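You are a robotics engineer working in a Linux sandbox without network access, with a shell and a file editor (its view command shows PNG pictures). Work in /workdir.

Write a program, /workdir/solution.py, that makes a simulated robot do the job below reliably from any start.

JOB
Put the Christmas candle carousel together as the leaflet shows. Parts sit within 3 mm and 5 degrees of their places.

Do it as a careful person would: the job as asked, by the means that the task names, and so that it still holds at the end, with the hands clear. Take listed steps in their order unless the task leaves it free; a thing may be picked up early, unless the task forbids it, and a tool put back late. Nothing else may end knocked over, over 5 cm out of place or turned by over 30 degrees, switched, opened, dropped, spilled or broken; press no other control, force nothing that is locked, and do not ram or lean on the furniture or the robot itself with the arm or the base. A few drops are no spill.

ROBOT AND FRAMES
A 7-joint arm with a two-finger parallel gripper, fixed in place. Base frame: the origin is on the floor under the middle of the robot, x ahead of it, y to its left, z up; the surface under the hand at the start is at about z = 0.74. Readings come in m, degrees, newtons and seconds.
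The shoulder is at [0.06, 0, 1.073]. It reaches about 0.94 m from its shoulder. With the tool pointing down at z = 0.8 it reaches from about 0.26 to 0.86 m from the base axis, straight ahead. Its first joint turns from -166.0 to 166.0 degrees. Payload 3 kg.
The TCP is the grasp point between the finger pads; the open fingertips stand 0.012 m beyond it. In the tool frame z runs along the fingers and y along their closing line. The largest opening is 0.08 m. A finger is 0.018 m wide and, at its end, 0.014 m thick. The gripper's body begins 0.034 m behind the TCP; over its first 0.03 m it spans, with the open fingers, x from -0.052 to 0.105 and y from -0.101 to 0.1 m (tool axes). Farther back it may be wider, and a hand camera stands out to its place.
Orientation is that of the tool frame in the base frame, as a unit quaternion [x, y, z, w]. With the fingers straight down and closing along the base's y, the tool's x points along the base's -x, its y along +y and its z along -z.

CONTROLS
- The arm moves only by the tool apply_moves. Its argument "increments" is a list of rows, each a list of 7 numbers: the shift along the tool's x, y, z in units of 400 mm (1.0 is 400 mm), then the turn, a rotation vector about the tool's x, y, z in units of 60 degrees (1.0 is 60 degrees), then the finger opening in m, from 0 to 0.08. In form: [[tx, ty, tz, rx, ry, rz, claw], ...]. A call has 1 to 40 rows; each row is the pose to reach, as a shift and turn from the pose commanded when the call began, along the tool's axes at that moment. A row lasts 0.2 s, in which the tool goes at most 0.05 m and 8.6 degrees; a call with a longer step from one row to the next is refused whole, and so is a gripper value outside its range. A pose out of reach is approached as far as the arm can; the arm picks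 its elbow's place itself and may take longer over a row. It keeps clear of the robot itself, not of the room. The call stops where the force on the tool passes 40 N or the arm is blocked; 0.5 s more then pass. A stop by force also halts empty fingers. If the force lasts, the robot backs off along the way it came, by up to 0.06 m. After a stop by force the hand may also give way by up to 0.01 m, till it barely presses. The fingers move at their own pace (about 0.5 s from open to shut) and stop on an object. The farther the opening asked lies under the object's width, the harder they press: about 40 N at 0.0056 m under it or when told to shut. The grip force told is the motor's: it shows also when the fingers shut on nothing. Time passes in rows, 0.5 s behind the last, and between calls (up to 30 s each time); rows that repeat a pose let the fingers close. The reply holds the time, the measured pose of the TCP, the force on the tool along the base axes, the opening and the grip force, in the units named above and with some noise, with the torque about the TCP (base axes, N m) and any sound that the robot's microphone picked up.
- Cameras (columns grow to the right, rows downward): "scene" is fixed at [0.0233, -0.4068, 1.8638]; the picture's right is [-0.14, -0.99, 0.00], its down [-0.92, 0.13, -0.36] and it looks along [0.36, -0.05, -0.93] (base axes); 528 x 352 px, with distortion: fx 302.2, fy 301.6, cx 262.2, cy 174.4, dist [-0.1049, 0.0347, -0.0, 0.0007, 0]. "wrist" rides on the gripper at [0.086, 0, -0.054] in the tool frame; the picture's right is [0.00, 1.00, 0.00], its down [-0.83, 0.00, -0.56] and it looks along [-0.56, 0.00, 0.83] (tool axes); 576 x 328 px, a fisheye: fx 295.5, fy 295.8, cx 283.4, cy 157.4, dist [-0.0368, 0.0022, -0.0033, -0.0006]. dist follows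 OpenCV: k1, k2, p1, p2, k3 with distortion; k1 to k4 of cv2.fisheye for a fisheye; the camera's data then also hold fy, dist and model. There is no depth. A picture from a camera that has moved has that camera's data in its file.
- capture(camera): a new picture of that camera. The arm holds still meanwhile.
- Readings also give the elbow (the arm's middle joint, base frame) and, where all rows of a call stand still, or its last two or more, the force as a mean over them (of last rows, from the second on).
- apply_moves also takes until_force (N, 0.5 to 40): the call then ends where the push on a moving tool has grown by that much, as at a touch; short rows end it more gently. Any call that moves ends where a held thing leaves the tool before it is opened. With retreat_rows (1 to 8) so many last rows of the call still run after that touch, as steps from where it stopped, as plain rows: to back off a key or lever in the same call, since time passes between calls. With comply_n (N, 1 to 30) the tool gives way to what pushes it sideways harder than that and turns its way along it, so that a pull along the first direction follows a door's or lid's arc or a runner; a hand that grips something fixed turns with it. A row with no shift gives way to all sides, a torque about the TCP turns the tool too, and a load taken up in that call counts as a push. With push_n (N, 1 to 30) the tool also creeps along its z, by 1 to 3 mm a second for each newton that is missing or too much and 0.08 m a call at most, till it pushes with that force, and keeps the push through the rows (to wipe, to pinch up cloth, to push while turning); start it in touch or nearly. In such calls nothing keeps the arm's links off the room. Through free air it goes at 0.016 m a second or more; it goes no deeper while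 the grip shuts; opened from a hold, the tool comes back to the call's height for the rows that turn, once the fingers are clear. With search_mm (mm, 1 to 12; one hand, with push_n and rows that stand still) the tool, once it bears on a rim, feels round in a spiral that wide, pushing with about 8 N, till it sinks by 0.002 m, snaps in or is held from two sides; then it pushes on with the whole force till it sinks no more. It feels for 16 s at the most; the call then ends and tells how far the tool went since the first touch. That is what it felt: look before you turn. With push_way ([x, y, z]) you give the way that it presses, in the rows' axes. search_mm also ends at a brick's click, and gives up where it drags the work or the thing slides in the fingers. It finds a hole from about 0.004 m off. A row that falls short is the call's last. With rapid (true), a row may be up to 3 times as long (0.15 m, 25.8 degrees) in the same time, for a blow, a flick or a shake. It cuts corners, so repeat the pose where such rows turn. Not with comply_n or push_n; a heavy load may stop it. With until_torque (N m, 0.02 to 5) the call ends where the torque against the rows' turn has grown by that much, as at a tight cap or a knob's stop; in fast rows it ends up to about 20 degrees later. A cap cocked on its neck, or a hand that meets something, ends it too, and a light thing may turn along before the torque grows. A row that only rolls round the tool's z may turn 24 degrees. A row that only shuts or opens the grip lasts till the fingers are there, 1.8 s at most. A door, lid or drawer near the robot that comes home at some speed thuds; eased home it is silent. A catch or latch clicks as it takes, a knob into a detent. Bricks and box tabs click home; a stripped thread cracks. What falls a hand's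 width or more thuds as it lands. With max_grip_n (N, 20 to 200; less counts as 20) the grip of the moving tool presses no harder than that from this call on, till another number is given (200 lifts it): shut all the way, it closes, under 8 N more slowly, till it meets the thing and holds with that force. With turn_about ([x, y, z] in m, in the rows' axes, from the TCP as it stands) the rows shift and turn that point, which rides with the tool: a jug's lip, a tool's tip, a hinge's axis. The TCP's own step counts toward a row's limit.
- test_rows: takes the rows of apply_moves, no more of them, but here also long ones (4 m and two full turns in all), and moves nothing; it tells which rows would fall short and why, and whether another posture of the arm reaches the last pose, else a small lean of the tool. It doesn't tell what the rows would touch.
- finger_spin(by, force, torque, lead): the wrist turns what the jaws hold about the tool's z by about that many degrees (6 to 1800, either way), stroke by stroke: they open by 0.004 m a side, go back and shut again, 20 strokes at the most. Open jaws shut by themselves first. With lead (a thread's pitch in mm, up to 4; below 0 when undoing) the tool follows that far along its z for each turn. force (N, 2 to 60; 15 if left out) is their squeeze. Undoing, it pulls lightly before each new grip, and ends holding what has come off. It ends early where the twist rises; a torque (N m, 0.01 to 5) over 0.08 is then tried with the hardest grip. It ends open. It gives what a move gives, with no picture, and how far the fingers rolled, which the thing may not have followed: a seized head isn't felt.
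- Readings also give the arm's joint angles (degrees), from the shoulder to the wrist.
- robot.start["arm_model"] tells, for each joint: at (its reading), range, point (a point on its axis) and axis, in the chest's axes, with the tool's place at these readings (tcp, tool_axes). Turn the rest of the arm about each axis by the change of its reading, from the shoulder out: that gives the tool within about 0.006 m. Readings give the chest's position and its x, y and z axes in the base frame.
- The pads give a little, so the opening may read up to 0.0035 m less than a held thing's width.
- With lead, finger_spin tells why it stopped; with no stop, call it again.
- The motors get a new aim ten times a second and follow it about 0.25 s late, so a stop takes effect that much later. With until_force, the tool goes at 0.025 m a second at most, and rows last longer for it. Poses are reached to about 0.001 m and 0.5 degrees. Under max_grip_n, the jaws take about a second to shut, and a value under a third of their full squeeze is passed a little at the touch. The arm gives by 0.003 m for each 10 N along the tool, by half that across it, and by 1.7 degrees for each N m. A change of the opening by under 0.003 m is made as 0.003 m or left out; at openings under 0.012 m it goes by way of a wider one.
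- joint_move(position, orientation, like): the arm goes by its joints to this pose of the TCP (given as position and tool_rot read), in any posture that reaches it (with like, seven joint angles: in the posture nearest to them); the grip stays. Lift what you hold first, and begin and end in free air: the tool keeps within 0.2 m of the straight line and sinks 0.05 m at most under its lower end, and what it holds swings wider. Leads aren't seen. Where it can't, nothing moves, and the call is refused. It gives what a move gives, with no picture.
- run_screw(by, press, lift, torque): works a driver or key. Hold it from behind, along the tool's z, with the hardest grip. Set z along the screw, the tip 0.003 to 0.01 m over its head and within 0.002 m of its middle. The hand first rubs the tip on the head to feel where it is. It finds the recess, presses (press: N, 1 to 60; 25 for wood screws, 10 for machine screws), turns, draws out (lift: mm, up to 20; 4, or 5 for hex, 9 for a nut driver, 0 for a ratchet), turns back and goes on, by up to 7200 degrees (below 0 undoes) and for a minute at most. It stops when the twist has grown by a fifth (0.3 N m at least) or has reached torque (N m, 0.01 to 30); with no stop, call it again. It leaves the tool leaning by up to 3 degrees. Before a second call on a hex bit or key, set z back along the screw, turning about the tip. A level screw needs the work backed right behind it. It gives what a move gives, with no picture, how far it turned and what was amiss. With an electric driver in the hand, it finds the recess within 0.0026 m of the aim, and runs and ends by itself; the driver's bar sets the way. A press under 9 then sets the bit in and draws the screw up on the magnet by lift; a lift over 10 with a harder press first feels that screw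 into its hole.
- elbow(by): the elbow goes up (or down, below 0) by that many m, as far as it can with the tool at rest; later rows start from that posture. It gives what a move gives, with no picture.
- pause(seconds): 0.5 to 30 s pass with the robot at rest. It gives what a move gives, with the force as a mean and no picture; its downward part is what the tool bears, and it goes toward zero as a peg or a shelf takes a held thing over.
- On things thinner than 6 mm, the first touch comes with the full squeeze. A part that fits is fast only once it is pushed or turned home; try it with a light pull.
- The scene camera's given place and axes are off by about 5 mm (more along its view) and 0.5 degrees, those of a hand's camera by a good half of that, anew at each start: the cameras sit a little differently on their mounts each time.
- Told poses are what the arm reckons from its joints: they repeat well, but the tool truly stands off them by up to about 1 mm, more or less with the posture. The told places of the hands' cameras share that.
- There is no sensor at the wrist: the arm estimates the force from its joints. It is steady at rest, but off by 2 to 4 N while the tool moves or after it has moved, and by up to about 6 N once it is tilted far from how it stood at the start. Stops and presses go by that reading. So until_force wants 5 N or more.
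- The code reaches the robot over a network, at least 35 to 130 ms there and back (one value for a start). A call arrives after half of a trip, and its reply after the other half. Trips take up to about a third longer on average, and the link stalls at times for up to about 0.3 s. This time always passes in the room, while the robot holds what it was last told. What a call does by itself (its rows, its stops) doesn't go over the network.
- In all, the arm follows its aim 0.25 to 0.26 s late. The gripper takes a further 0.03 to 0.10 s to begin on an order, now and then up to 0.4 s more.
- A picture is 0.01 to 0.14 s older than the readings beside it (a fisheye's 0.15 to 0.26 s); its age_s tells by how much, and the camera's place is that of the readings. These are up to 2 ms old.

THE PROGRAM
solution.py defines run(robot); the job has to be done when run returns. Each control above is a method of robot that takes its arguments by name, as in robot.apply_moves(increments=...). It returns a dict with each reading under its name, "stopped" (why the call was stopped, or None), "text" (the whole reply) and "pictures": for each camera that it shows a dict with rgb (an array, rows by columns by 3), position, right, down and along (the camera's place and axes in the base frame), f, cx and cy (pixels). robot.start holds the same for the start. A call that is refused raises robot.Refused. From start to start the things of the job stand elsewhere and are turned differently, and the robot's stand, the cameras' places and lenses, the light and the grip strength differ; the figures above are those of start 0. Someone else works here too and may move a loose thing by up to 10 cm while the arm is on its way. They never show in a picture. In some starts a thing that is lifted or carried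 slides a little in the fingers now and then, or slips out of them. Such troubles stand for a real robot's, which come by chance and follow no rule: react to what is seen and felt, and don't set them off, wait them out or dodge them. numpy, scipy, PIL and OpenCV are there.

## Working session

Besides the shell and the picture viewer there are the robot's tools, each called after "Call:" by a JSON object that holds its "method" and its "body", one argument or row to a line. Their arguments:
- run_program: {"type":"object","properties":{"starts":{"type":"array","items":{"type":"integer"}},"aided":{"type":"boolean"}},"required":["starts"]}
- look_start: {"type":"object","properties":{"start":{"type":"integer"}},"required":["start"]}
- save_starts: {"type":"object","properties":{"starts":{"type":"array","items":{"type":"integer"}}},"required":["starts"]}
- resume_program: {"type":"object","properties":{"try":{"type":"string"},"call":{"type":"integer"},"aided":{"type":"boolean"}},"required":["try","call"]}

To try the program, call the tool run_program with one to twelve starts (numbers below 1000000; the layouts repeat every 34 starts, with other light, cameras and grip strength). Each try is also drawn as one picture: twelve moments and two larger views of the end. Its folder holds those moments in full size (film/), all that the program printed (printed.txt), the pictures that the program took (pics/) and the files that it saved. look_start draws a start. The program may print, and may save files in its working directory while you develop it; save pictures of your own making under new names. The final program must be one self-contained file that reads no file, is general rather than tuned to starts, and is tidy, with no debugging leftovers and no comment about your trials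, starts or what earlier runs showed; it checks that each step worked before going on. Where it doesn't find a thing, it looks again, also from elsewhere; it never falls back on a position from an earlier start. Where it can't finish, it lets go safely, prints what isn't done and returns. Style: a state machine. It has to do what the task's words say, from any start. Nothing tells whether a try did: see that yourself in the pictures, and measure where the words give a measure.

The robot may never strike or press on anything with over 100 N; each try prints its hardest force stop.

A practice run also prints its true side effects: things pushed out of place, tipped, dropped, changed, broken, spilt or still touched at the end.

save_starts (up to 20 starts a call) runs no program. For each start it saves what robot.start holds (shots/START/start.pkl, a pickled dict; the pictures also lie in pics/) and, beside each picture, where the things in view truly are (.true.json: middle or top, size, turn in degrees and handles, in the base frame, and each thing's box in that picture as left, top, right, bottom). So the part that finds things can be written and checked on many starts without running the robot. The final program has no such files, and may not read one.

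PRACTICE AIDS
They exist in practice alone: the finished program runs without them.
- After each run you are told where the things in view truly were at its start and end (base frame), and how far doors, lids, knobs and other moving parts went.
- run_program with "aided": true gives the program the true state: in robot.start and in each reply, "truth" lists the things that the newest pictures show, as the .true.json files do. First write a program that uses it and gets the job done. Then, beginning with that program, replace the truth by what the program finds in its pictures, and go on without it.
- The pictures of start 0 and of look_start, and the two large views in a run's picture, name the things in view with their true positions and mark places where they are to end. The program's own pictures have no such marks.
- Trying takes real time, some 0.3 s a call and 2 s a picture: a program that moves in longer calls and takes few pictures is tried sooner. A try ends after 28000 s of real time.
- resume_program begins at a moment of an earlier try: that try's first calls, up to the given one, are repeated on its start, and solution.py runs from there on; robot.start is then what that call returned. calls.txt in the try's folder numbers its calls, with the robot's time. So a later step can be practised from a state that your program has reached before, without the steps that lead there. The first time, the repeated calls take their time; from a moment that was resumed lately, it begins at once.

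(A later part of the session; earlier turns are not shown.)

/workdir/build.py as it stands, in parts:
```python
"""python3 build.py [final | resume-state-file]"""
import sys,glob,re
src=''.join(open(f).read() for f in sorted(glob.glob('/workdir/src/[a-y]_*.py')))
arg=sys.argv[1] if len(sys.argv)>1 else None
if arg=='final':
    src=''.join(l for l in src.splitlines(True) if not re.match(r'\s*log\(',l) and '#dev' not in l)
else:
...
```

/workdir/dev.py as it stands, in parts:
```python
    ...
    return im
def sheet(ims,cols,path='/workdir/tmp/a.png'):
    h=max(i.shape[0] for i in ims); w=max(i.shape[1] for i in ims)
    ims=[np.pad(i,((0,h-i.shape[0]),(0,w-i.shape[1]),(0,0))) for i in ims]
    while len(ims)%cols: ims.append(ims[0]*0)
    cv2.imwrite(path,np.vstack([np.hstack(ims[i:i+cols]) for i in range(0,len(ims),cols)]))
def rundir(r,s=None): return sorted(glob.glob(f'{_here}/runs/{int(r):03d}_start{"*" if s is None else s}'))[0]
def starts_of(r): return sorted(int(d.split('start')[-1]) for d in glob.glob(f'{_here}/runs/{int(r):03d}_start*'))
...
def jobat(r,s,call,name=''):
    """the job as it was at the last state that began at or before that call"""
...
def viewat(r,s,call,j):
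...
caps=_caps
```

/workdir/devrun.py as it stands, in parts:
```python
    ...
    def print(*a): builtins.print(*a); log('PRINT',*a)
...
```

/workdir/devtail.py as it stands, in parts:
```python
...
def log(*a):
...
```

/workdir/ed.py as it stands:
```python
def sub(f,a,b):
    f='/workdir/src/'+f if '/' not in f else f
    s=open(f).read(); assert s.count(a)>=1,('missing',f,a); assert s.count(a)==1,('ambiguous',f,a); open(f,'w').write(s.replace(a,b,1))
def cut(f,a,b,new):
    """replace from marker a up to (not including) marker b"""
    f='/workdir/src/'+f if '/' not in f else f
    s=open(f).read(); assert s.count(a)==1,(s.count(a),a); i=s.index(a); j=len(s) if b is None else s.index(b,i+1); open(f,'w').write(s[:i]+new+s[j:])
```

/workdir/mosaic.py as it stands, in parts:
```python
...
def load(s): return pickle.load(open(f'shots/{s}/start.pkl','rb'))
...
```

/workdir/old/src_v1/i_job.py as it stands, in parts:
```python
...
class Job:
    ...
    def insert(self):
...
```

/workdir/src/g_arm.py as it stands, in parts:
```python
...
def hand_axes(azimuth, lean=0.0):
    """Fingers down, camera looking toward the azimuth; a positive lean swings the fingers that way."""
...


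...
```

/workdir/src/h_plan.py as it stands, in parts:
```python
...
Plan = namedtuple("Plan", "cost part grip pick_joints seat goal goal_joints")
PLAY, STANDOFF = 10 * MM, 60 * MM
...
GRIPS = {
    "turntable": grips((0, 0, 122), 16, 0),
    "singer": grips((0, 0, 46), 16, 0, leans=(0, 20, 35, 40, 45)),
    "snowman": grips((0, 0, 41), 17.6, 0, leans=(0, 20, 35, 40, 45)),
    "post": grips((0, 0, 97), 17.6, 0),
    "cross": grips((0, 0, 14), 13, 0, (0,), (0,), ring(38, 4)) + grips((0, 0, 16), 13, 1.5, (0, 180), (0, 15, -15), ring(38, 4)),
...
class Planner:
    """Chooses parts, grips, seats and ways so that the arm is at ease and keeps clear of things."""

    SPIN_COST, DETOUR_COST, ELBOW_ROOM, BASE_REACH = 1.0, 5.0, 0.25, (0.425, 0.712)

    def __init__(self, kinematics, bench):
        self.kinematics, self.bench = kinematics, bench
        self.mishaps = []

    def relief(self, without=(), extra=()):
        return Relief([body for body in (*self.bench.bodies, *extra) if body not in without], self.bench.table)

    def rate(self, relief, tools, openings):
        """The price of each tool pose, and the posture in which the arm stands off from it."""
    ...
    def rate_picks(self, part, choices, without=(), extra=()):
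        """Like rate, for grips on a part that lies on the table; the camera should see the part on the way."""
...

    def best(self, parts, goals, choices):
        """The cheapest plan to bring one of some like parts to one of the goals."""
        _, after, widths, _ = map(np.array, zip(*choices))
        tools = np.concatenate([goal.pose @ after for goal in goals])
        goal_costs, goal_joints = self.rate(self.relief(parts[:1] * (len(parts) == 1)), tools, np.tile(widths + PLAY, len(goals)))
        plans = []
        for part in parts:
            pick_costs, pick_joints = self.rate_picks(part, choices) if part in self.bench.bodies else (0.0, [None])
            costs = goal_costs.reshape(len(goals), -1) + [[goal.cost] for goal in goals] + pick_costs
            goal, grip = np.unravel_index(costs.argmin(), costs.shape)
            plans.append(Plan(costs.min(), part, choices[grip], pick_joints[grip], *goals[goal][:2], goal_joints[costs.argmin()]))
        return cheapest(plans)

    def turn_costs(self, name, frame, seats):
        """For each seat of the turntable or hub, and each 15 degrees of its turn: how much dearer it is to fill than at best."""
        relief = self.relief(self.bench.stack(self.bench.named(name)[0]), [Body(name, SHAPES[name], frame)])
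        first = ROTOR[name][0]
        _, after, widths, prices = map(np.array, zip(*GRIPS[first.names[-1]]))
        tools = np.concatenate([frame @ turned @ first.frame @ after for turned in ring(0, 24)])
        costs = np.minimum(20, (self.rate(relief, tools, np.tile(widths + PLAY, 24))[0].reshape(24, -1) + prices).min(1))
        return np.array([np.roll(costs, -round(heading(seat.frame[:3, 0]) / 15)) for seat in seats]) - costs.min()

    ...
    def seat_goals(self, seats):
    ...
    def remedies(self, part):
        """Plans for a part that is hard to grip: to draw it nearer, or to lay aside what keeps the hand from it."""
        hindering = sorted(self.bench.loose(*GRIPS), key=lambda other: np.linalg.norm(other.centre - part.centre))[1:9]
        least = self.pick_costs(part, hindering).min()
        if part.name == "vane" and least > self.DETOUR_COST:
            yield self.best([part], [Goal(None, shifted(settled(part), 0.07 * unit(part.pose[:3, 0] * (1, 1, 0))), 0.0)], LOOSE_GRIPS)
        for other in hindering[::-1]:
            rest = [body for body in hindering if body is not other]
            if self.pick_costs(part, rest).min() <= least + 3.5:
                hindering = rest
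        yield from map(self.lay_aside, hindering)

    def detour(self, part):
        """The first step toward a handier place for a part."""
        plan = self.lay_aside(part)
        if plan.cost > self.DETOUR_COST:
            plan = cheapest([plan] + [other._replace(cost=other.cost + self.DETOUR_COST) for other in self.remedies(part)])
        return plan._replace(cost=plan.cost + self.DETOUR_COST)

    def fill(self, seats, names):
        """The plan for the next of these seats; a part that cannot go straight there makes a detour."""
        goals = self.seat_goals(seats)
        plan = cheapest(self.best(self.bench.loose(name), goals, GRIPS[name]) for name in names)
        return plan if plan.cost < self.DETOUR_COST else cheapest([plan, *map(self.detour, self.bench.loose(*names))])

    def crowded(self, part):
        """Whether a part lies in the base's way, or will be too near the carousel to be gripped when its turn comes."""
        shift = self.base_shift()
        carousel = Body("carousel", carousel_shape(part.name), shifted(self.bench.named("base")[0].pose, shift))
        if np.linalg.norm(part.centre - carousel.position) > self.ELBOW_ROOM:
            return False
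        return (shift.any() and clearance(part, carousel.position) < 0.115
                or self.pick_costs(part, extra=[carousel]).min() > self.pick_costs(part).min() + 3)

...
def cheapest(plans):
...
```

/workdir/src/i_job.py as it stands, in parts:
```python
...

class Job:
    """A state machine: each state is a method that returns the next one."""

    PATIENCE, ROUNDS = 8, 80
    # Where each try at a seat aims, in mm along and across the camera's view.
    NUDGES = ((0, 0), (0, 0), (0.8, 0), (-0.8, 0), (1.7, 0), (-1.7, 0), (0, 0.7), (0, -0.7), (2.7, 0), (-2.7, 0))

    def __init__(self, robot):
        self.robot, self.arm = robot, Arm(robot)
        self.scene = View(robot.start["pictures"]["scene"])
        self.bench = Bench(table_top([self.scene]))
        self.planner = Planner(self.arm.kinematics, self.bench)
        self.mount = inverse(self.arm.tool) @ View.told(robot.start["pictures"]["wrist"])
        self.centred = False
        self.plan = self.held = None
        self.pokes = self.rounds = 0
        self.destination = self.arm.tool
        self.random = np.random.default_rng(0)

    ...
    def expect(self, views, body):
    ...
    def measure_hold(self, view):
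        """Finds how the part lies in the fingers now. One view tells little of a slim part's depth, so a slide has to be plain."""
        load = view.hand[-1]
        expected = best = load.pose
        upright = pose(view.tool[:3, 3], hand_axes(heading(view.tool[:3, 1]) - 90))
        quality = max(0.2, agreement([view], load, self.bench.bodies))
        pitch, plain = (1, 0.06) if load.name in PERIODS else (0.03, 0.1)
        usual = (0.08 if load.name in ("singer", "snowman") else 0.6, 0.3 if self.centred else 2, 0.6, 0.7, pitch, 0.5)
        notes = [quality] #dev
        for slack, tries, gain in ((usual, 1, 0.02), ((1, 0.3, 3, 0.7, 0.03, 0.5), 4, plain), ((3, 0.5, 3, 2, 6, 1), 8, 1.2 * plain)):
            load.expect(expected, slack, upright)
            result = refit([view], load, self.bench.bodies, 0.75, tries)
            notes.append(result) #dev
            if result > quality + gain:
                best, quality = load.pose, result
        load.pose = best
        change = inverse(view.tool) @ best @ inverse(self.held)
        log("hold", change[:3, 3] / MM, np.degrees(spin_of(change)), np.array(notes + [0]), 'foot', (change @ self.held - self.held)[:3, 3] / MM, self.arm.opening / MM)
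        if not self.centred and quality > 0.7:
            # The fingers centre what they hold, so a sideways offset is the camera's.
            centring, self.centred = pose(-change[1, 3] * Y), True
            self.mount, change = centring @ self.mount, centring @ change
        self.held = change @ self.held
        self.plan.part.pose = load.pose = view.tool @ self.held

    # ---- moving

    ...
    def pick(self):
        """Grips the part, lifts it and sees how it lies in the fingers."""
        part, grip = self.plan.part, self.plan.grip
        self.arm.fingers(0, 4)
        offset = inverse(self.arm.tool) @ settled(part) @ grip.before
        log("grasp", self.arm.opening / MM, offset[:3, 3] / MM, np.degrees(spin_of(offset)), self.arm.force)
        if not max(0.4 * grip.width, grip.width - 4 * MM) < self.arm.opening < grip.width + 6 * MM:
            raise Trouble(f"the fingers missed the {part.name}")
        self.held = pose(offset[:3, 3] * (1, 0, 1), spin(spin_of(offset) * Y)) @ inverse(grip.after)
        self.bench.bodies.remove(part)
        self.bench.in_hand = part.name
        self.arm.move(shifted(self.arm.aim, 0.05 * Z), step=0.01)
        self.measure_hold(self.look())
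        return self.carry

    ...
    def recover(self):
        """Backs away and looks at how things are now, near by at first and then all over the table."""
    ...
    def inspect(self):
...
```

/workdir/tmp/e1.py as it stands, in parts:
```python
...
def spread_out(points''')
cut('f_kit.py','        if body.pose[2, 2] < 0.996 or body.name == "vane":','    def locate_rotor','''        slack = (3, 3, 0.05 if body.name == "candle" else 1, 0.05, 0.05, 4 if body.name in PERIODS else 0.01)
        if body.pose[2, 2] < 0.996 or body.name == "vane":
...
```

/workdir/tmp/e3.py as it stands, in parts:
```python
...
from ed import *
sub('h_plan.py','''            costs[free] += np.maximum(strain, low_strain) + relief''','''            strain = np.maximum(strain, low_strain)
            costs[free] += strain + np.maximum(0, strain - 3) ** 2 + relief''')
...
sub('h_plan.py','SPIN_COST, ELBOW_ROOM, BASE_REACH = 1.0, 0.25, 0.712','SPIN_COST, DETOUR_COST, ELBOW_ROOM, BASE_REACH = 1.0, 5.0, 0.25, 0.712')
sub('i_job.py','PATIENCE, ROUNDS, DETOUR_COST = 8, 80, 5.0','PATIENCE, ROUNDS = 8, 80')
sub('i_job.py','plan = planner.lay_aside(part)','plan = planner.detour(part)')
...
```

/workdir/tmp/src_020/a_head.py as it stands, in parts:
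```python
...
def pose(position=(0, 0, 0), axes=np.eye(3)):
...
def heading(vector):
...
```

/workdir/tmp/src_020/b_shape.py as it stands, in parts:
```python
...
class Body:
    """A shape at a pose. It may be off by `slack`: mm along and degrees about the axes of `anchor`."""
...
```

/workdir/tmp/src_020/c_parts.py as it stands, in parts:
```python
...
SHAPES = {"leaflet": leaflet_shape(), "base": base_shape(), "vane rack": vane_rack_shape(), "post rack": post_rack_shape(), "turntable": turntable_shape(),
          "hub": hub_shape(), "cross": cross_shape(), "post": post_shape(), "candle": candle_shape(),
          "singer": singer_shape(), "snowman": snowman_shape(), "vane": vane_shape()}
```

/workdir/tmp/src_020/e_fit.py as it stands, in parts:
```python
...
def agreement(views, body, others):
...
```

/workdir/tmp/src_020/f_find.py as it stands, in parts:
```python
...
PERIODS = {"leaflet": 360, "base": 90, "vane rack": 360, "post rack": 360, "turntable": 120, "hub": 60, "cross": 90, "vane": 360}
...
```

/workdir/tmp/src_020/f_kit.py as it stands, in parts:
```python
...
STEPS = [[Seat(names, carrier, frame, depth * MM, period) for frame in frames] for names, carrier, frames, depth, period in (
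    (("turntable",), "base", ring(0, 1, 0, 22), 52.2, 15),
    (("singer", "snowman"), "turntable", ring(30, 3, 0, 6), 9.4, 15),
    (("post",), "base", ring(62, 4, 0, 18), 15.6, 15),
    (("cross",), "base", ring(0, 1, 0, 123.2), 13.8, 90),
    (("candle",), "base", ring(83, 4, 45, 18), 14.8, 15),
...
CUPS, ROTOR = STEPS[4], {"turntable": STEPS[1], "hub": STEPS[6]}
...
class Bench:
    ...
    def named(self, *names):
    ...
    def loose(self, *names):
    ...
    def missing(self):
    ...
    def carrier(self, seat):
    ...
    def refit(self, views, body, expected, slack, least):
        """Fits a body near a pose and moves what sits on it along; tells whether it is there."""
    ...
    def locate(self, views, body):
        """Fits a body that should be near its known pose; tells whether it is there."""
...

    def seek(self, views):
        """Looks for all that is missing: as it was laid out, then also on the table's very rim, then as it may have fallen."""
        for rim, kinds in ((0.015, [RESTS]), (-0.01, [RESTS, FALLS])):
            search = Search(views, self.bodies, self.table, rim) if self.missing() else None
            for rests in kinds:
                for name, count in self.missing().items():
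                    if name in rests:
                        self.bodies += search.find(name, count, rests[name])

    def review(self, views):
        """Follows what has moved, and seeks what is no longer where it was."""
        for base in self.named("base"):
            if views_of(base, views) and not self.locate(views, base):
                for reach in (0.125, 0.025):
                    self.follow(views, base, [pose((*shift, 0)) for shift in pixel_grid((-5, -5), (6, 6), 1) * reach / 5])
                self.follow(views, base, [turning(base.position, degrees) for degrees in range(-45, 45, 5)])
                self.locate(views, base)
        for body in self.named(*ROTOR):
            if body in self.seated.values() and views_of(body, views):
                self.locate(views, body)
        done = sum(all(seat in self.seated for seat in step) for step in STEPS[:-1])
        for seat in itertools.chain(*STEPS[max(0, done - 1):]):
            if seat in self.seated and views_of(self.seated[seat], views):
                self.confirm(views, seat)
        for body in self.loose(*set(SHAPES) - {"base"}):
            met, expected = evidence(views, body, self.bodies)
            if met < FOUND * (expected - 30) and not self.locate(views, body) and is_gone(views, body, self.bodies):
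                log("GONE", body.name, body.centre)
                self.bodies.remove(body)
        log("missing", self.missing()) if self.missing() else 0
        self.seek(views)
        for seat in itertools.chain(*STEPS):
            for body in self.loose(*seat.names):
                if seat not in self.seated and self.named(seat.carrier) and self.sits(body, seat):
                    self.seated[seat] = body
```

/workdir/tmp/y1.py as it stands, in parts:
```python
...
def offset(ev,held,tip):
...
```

```bash
cd /workdir && python3 - <<'E'
from ed import *
# 4
cut('h_plan.py','    def best(self','    def turn_costs','''    def rate_goals(self, goals, choices, without):
        """Like rate, for each goal and each grip."""
        _, after, widths, _ = map(np.array, zip(*choices))
        tools = np.concatenate([goal.pose @ after for goal in goals])
        costs, joints = self.rate(self.relief(without), tools, np.tile(widths + PLAY, len(goals)))
        return costs.reshape(len(goals), -1) + [[goal.cost] for goal in goals], joints

    def best(self, parts, goals, choices):
        """The cheapest plan to bring one of some like parts to one of the goals."""
        goal_costs, goal_joints = self.rate_goals(goals, choices, parts if len(parts) == 1 else ())
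        plans = []
        for part in parts:
            pick_costs, pick_joints = self.rate_picks(part, choices) if part in self.bench.bodies else (0.0, [None])
            costs = goal_costs + pick_costs
            goal, grip = np.unravel_index(costs.argmin(), costs.shape)
            plans.append(Plan(costs.min(), part, choices[grip], pick_joints[grip], *goals[goal][:2], goal_joints[costs.argmin()]))
        return cheapest(plans)

''')
cut('h_plan.py','        goals = self.seat_goals(seats)\n        plan = cheapest(self.best(self.bench','    def crowded','''        goals, parts = self.seat_goals(seats), self.bench.loose(*names)
        plan = cheapest(self.best(self.bench.loose(name), goals, GRIPS[name]) for name in names)
        if plan.cost < self.DETOUR_COST:
            return plan
        seat_cost, detour = self.rate_goals(goals, GRIPS[plan.part.name], parts)[0].min(), cheapest(map(self.detour, parts))
        return detour if detour.cost + seat_cost < plan.cost else plan

''')
# 5
sub('f_kit.py','''    def seek(self, views):
''','''    def seek_in_seats(self, views):
        """Looks for missing parts in the seats that count as empty."""
        for seat in itertools.chain(*STEPS):
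            for name in seat.names:
                if name in self.missing() and seat not in self.seated and self.named(seat.carrier):
                    body = Body(name, SHAPES[name], self.carrier(seat).pose @ seat.frame, (1, 1, 3, 2, 2, 15 if name in ROTOR else 2))
                    if refit(views, body, self.bodies, 0.6) > 0.6:
                        log("INSEAT", name, body.centre)
                        self.bodies.append(body)

    def seek(self, views):
''')
sub('f_kit.py','''if self.missing() else 0
        self.seek(views)
''','''if self.missing() else 0
        self.seek_in_seats(views)
        self.seek(views)
''')
# 6
sub('i_job.py','''class Job:
''','''# How far a part usually lies off its hold: mm along, and degrees about, the camera's heading, the closing line and the vertical.
HOLD_SLACKS = {name: slack for names, slack in (
    (("singer", "snowman"), (0.08, 0.3, 0.6, 0.7, 0.03, 0.5)),
    (("post", "candle"), (0.6, 0.3, 0.6, 0.7, 0.03, 0.5)),
    (("turntable", "cross", "hub"), (0.6, 0.3, 0.8, 0.7, 1.2, 0.5)),
    (("vane",), (0.5, 0.3, 1.2, 0.7, 2, 0.7)),
) for name in names}


class Job:
''')
cut('i_job.py','        load = view.hand[-1]\n','        load.pose = best\n','''        load = view.hand[-1]
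        expected, best, slid = view.tool @ self.gripped, load.pose, False
        upright = pose(view.tool[:3, 3], hand_axes(heading(view.tool[:3, 1]) - 90))
        quality = max(0.2, agreement([view], load, self.bench.bodies))
        usual = np.multiply(HOLD_SLACKS[load.name], (1, 1 if self.centred else 7, 1, 1, 1, 1))
        plain = 0.08 if load.name in PERIODS else 0.1
        notes = [quality] #dev
        for slack, tries, gain in ((usual, 1, 0.02), ((1, 0.3, 3, 0.7, 0.03, 0.5), 4, plain), ((3, 0.5, 3, 2, 6, 1), 8, 1.2 * plain)):
            load.expect(expected, slack, upright)
            result = refit([view], load, self.bench.bodies, 0.75, tries)
            notes.append(result) #dev
            if result > quality + gain:
                best, quality, slid = load.pose, result, gain >= plain
''')
sub('i_job.py','''        self.held = change @ self.held
''','''        self.held = change @ self.held
        if slid:
            self.gripped = self.held
''')
sub('i_job.py','self.plan = self.held = None','self.plan = self.held = self.gripped = None')
sub('i_job.py','        self.held = pose(offset[:3, 3] * (1, 0, 1)','        self.held = self.gripped = pose(offset[:3, 3] * (1, 0, 1)')
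sub('i_job.py',"np.array(notes + [0]), 'foot'","np.array(notes + [slid]), 'foot'")
E
python3 build.py
cat > tmp/z3.py <<'E'
"""seek_in_seats on logged review views: false positives and true positives"""
import sys; sys.path.insert(0,'/workdir')
from dev import *
import dev
r=20
for s in starts_of(r):
    if s==21: continue
    fs=sorted(glob.glob(rundir(r,s)+'/states/*recover.pkl'))[:2]+glob.glob(rundir(r,s)+'/states/*inspect.pkl')[:(s in(3,4,5))]
    for f in fs:
        c=int(os.path.basename(f)[:4]); j=jobat(r,s,c,f[f.rindex('_')+1:-4]); cs=[k for k in caps(r,s) if k>c][:2]; views=[viewat(r,s,k,j) for k in cs]; b=j.bench
        dev.log=lambda *a:0
        for x in b.named('base'): b.locate(views,x)
        res={}
        for seat in itertools.chain(*STEPS):
            old=b.seated.get(seat)
            for name in ([old.name] if old else seat.names):
                body=Body(name,SHAPES[name],b.carrier(seat).pose@seat.frame,(1,1,3,2,2,15 if name in ROTOR else 2))
                res.setdefault((bool(old),name),[]).append(refit(views,body,[x for x in b.bodies if x is not old],0.6))
        print(s,c,'EMPTY',{k[1][:4]:round(float(max(v)),2) for k,v in res.items() if not k[0] and max(v)>0.3},'FULL',{k[1][:4]:round(float(min(v)),2) for k,v in res.items() if k[0]},flush=True)
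E
python3 tmp/z3.py
```

```text
2029 lines
3 731 EMPTY {} FULL {'turn': 0.72, 'sing': 0.34, 'snow': 0.61, 'post': 0.75, 'cros': 0.77, 'cand': 0.31, 'hub': 0.62, 'vane': 0.78}
4 766 EMPTY {} FULL {'turn': 0.88, 'snow': 0.84, 'sing': 0.0, 'post': 0.72, 'cros': 0.81, 'cand': 0.62, 'hub': 0.7, 'vane': 0.74}Traceback (most recent call last):
  File "/workdir/tmp/z3.py", line 17, in <module>
    body=Body(name,SHAPES[name],b.carrier(seat).pose@seat.frame,(1,1,3,2,2,15 if name in ROTOR else 2))
                                ~~~~~~~~~^^^^^^
  File "/workdir/src/f_kit.py", line 61, in carrier
    return self.named(seat.carrier)[0]
           ~~~~~~~~~~~~~~~~~~~~~~~~^^^
IndexError: list index out of range
```

```bash
cd /workdir && time python3 tmp/t7.py 1 9 21 2>&1 | awk '!/PLAN/ || $6>3 || /TABLE/' | cut -c1-150
```

```text
pull [ 0.0235  0.0227 -0.    ]
PLAN singer [0.536 0.111 0.769] 3.20 seat [0.00 0.00 46.00] lean 39.95 roll 0.00 [-10 20 12 131 47 51 -141] [21 6 8 146 60 47 -140]
spin -120.0
PLAN snowman [0.763 0.206 0.766] 3.41 seat [0.00 0.00 41.00] lean 39.95 roll 0.00 [1 67 13 49 23 85 -124] [45 27 0 112 0 81 -180]
PLAN candle [0.562 0.254 0.782] 4.34 seat [0.00 0.00 55.00] lean -0.00 roll 0.00 [27 21 0 125 0 34 -6] [44 -9 0 165 0 24 -1]
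PLAN vane [0.097 0.471 0.747] 3.19 seat [22.00 0.00 13.80] lean -0.00 roll 19.00 [73 17 6 155 -4 -13 -120] [48 -9 0 142 0 48 -56]
PLAN vane [0.594 0.440 0.748] 4.15 seat [22.00 0.00 13.80] lean -9.99 roll 25.00 [31 54 7 73 17 64 92] [26 -18 11 151 18 44 100]
PLAN vane [0.422 0.711 0.748] 6.83 seat [22.00 0.00 13.80] lean 9.99 roll 30.00 [67 76 -3 31 -3 78 44] [44 -14 0 145 -0 59 -180]
END 1 20
PLAN singer [0.224 -0.632 0.769] 3.24 seat [0.00 0.00 46.00] lean 34.96 roll 0.00 [-77 60 7 56 -12 99 -187] [-81 21 9 122 37 55 -135]
spin -120.0
PLAN singer [0.185 -0.676 0.770] 4.25 seat [0.00 0.00 46.00] lean 34.96 roll 0.00 [-33 69 -58 78 22 70 103] [-58 38 -1 92 -2 86 -184]
PLAN vane [0.248 -0.231 0.746] 8.92 seat [22.00 0.00 13.80] lean -0.00 roll 30.00 [-95 5 20 164 -102 -3 -57] [-63 7 -0 122 0 51 50]
END 9 FAIL the arm finds no clear way
PLAN candle [0.515 0.200 0.782] 5.64 TABLE [0.00 0.00 55.00] lean -0.00 roll 0.00 [24 13 0 138 -0 29 16] [-6 19 -0 130 0 31 9]
PLAN vane [0.464 0.559 0.748] 6.06 TABLE [14.09 -5.16 17.68] lean 24.97 roll 0.00 [51 51 3 75 7 64 25] [101 36 1 102 1 47 -79]
spin -120.0
PLAN vane [0.565 0.465 0.748] 7.34 TABLE [14.09 -5.16 17.68] lean 24.97 roll 0.00 [47 47 -1 82 -3 64 -29] [88 17 0 137 -0 33 -91]
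PLAN vane [0.194 0.380 0.747] 8.36 TABLE [13.83 -6.22 19.93] lean -62.51 roll 0.00 [78 14 -6 140 -22 47 -19] [87 32 -2 109 -7 77 2]
PLAN vane [0.095 0.485 0.747] 3.06 seat [22.00 0.00 13.80] lean -0.00 roll 19.00 [108 19 -20 154 13 -11 -104] [48 -0 0 131 0 49 -57]
END 21 20
real	2m39.320s
user	3m52.432s
sys	0m3.769s
```

```bash
cd /workdir && python3 - <<'E'
from ed import *
sub('h_plan.py','SPIN_COST, DETOUR_COST, ELBOW_ROOM, BASE_REACH = 1.0, 5.0, 0.25, (0.425, 0.712)','SPIN_COST, DETOUR_COST, HIGH_COST = 1.0, 3.5, 5.0\n    ELBOW_ROOM, BASE_REACH = 0.25, (0.425, 0.712)')
sub('h_plan.py','least > self.DETOUR_COST','least > self.HIGH_COST')
sub('h_plan.py','if plan.cost > self.DETOUR_COST','if plan.cost > self.HIGH_COST')
sub('h_plan.py','other.cost + self.DETOUR_COST','other.cost + self.HIGH_COST')
sub('h_plan.py','if plan.cost < self.DETOUR_COST','if plan.cost < self.HIGH_COST')
E
python3 build.py; sed -i 's/^            old=b.seated.get(seat)/            if not b.named(seat.carrier): continue\n            old=b.seated.get(seat)/; s/if s==21: continue/if s in (21,3,4): continue/' tmp/z3.py; python3 tmp/z3.py
```

```text
2030 lines
5 64 EMPTY {'cand': 0.36, 'vane': 0.37} FULL {}
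5 708 EMPTY {} FULL {'turn': 0.61, 'sing': 0.49, 'snow': 0.83, 'post': 0.73, 'cros': 0.71, 'cand': 0.34, 'hub': 0.71, 'vane': 0.74}
9 571 EMPTY {} FULL {'turn': 0.92, 'sing': 0.5, 'snow': 0.82, 'post': 0.61, 'cros': 0.83, 'cand': 0.29, 'hub': 0.64, 'vane': 0.76}
9 581 EMPTY {} FULL {'turn': 0.88, 'sing': 0.31, 'snow': 0.71, 'post': 0.49, 'cros': 0.81, 'cand': 0.68, 'hub': 0.88, 'vane': 0.71}
17 630 EMPTY {} FULL {'turn': 0.63, 'sing': 0.58, 'snow': 0.47, 'post': 0.67, 'cros': 0.73, 'cand': 0.0, 'hub': 0.83, 'vane': 0.66}
19 35 EMPTY {} FULL {}
19 94 EMPTY {} FULL {'turn': 0.84}
25 613 EMPTY {} FULL {'turn': 0.9, 'sing': 0.37, 'snow': 0.78, 'post': 0.18, 'cros': 0.81, 'cand': 0.43, 'hub': 0.0, 'vane': 0.0}
25 614 EMPTY {} FULL {'turn': 0.9, 'sing': 0.37, 'snow': 0.78, 'post': 0.18, 'cros': 0.81, 'cand': 0.43, 'hub': 0.0, 'vane': 0.0}
33 431 EMPTY {} FULL {'turn': 0.89, 'snow': 0.78, 'sing': 0.01, 'post': 0.81}
```

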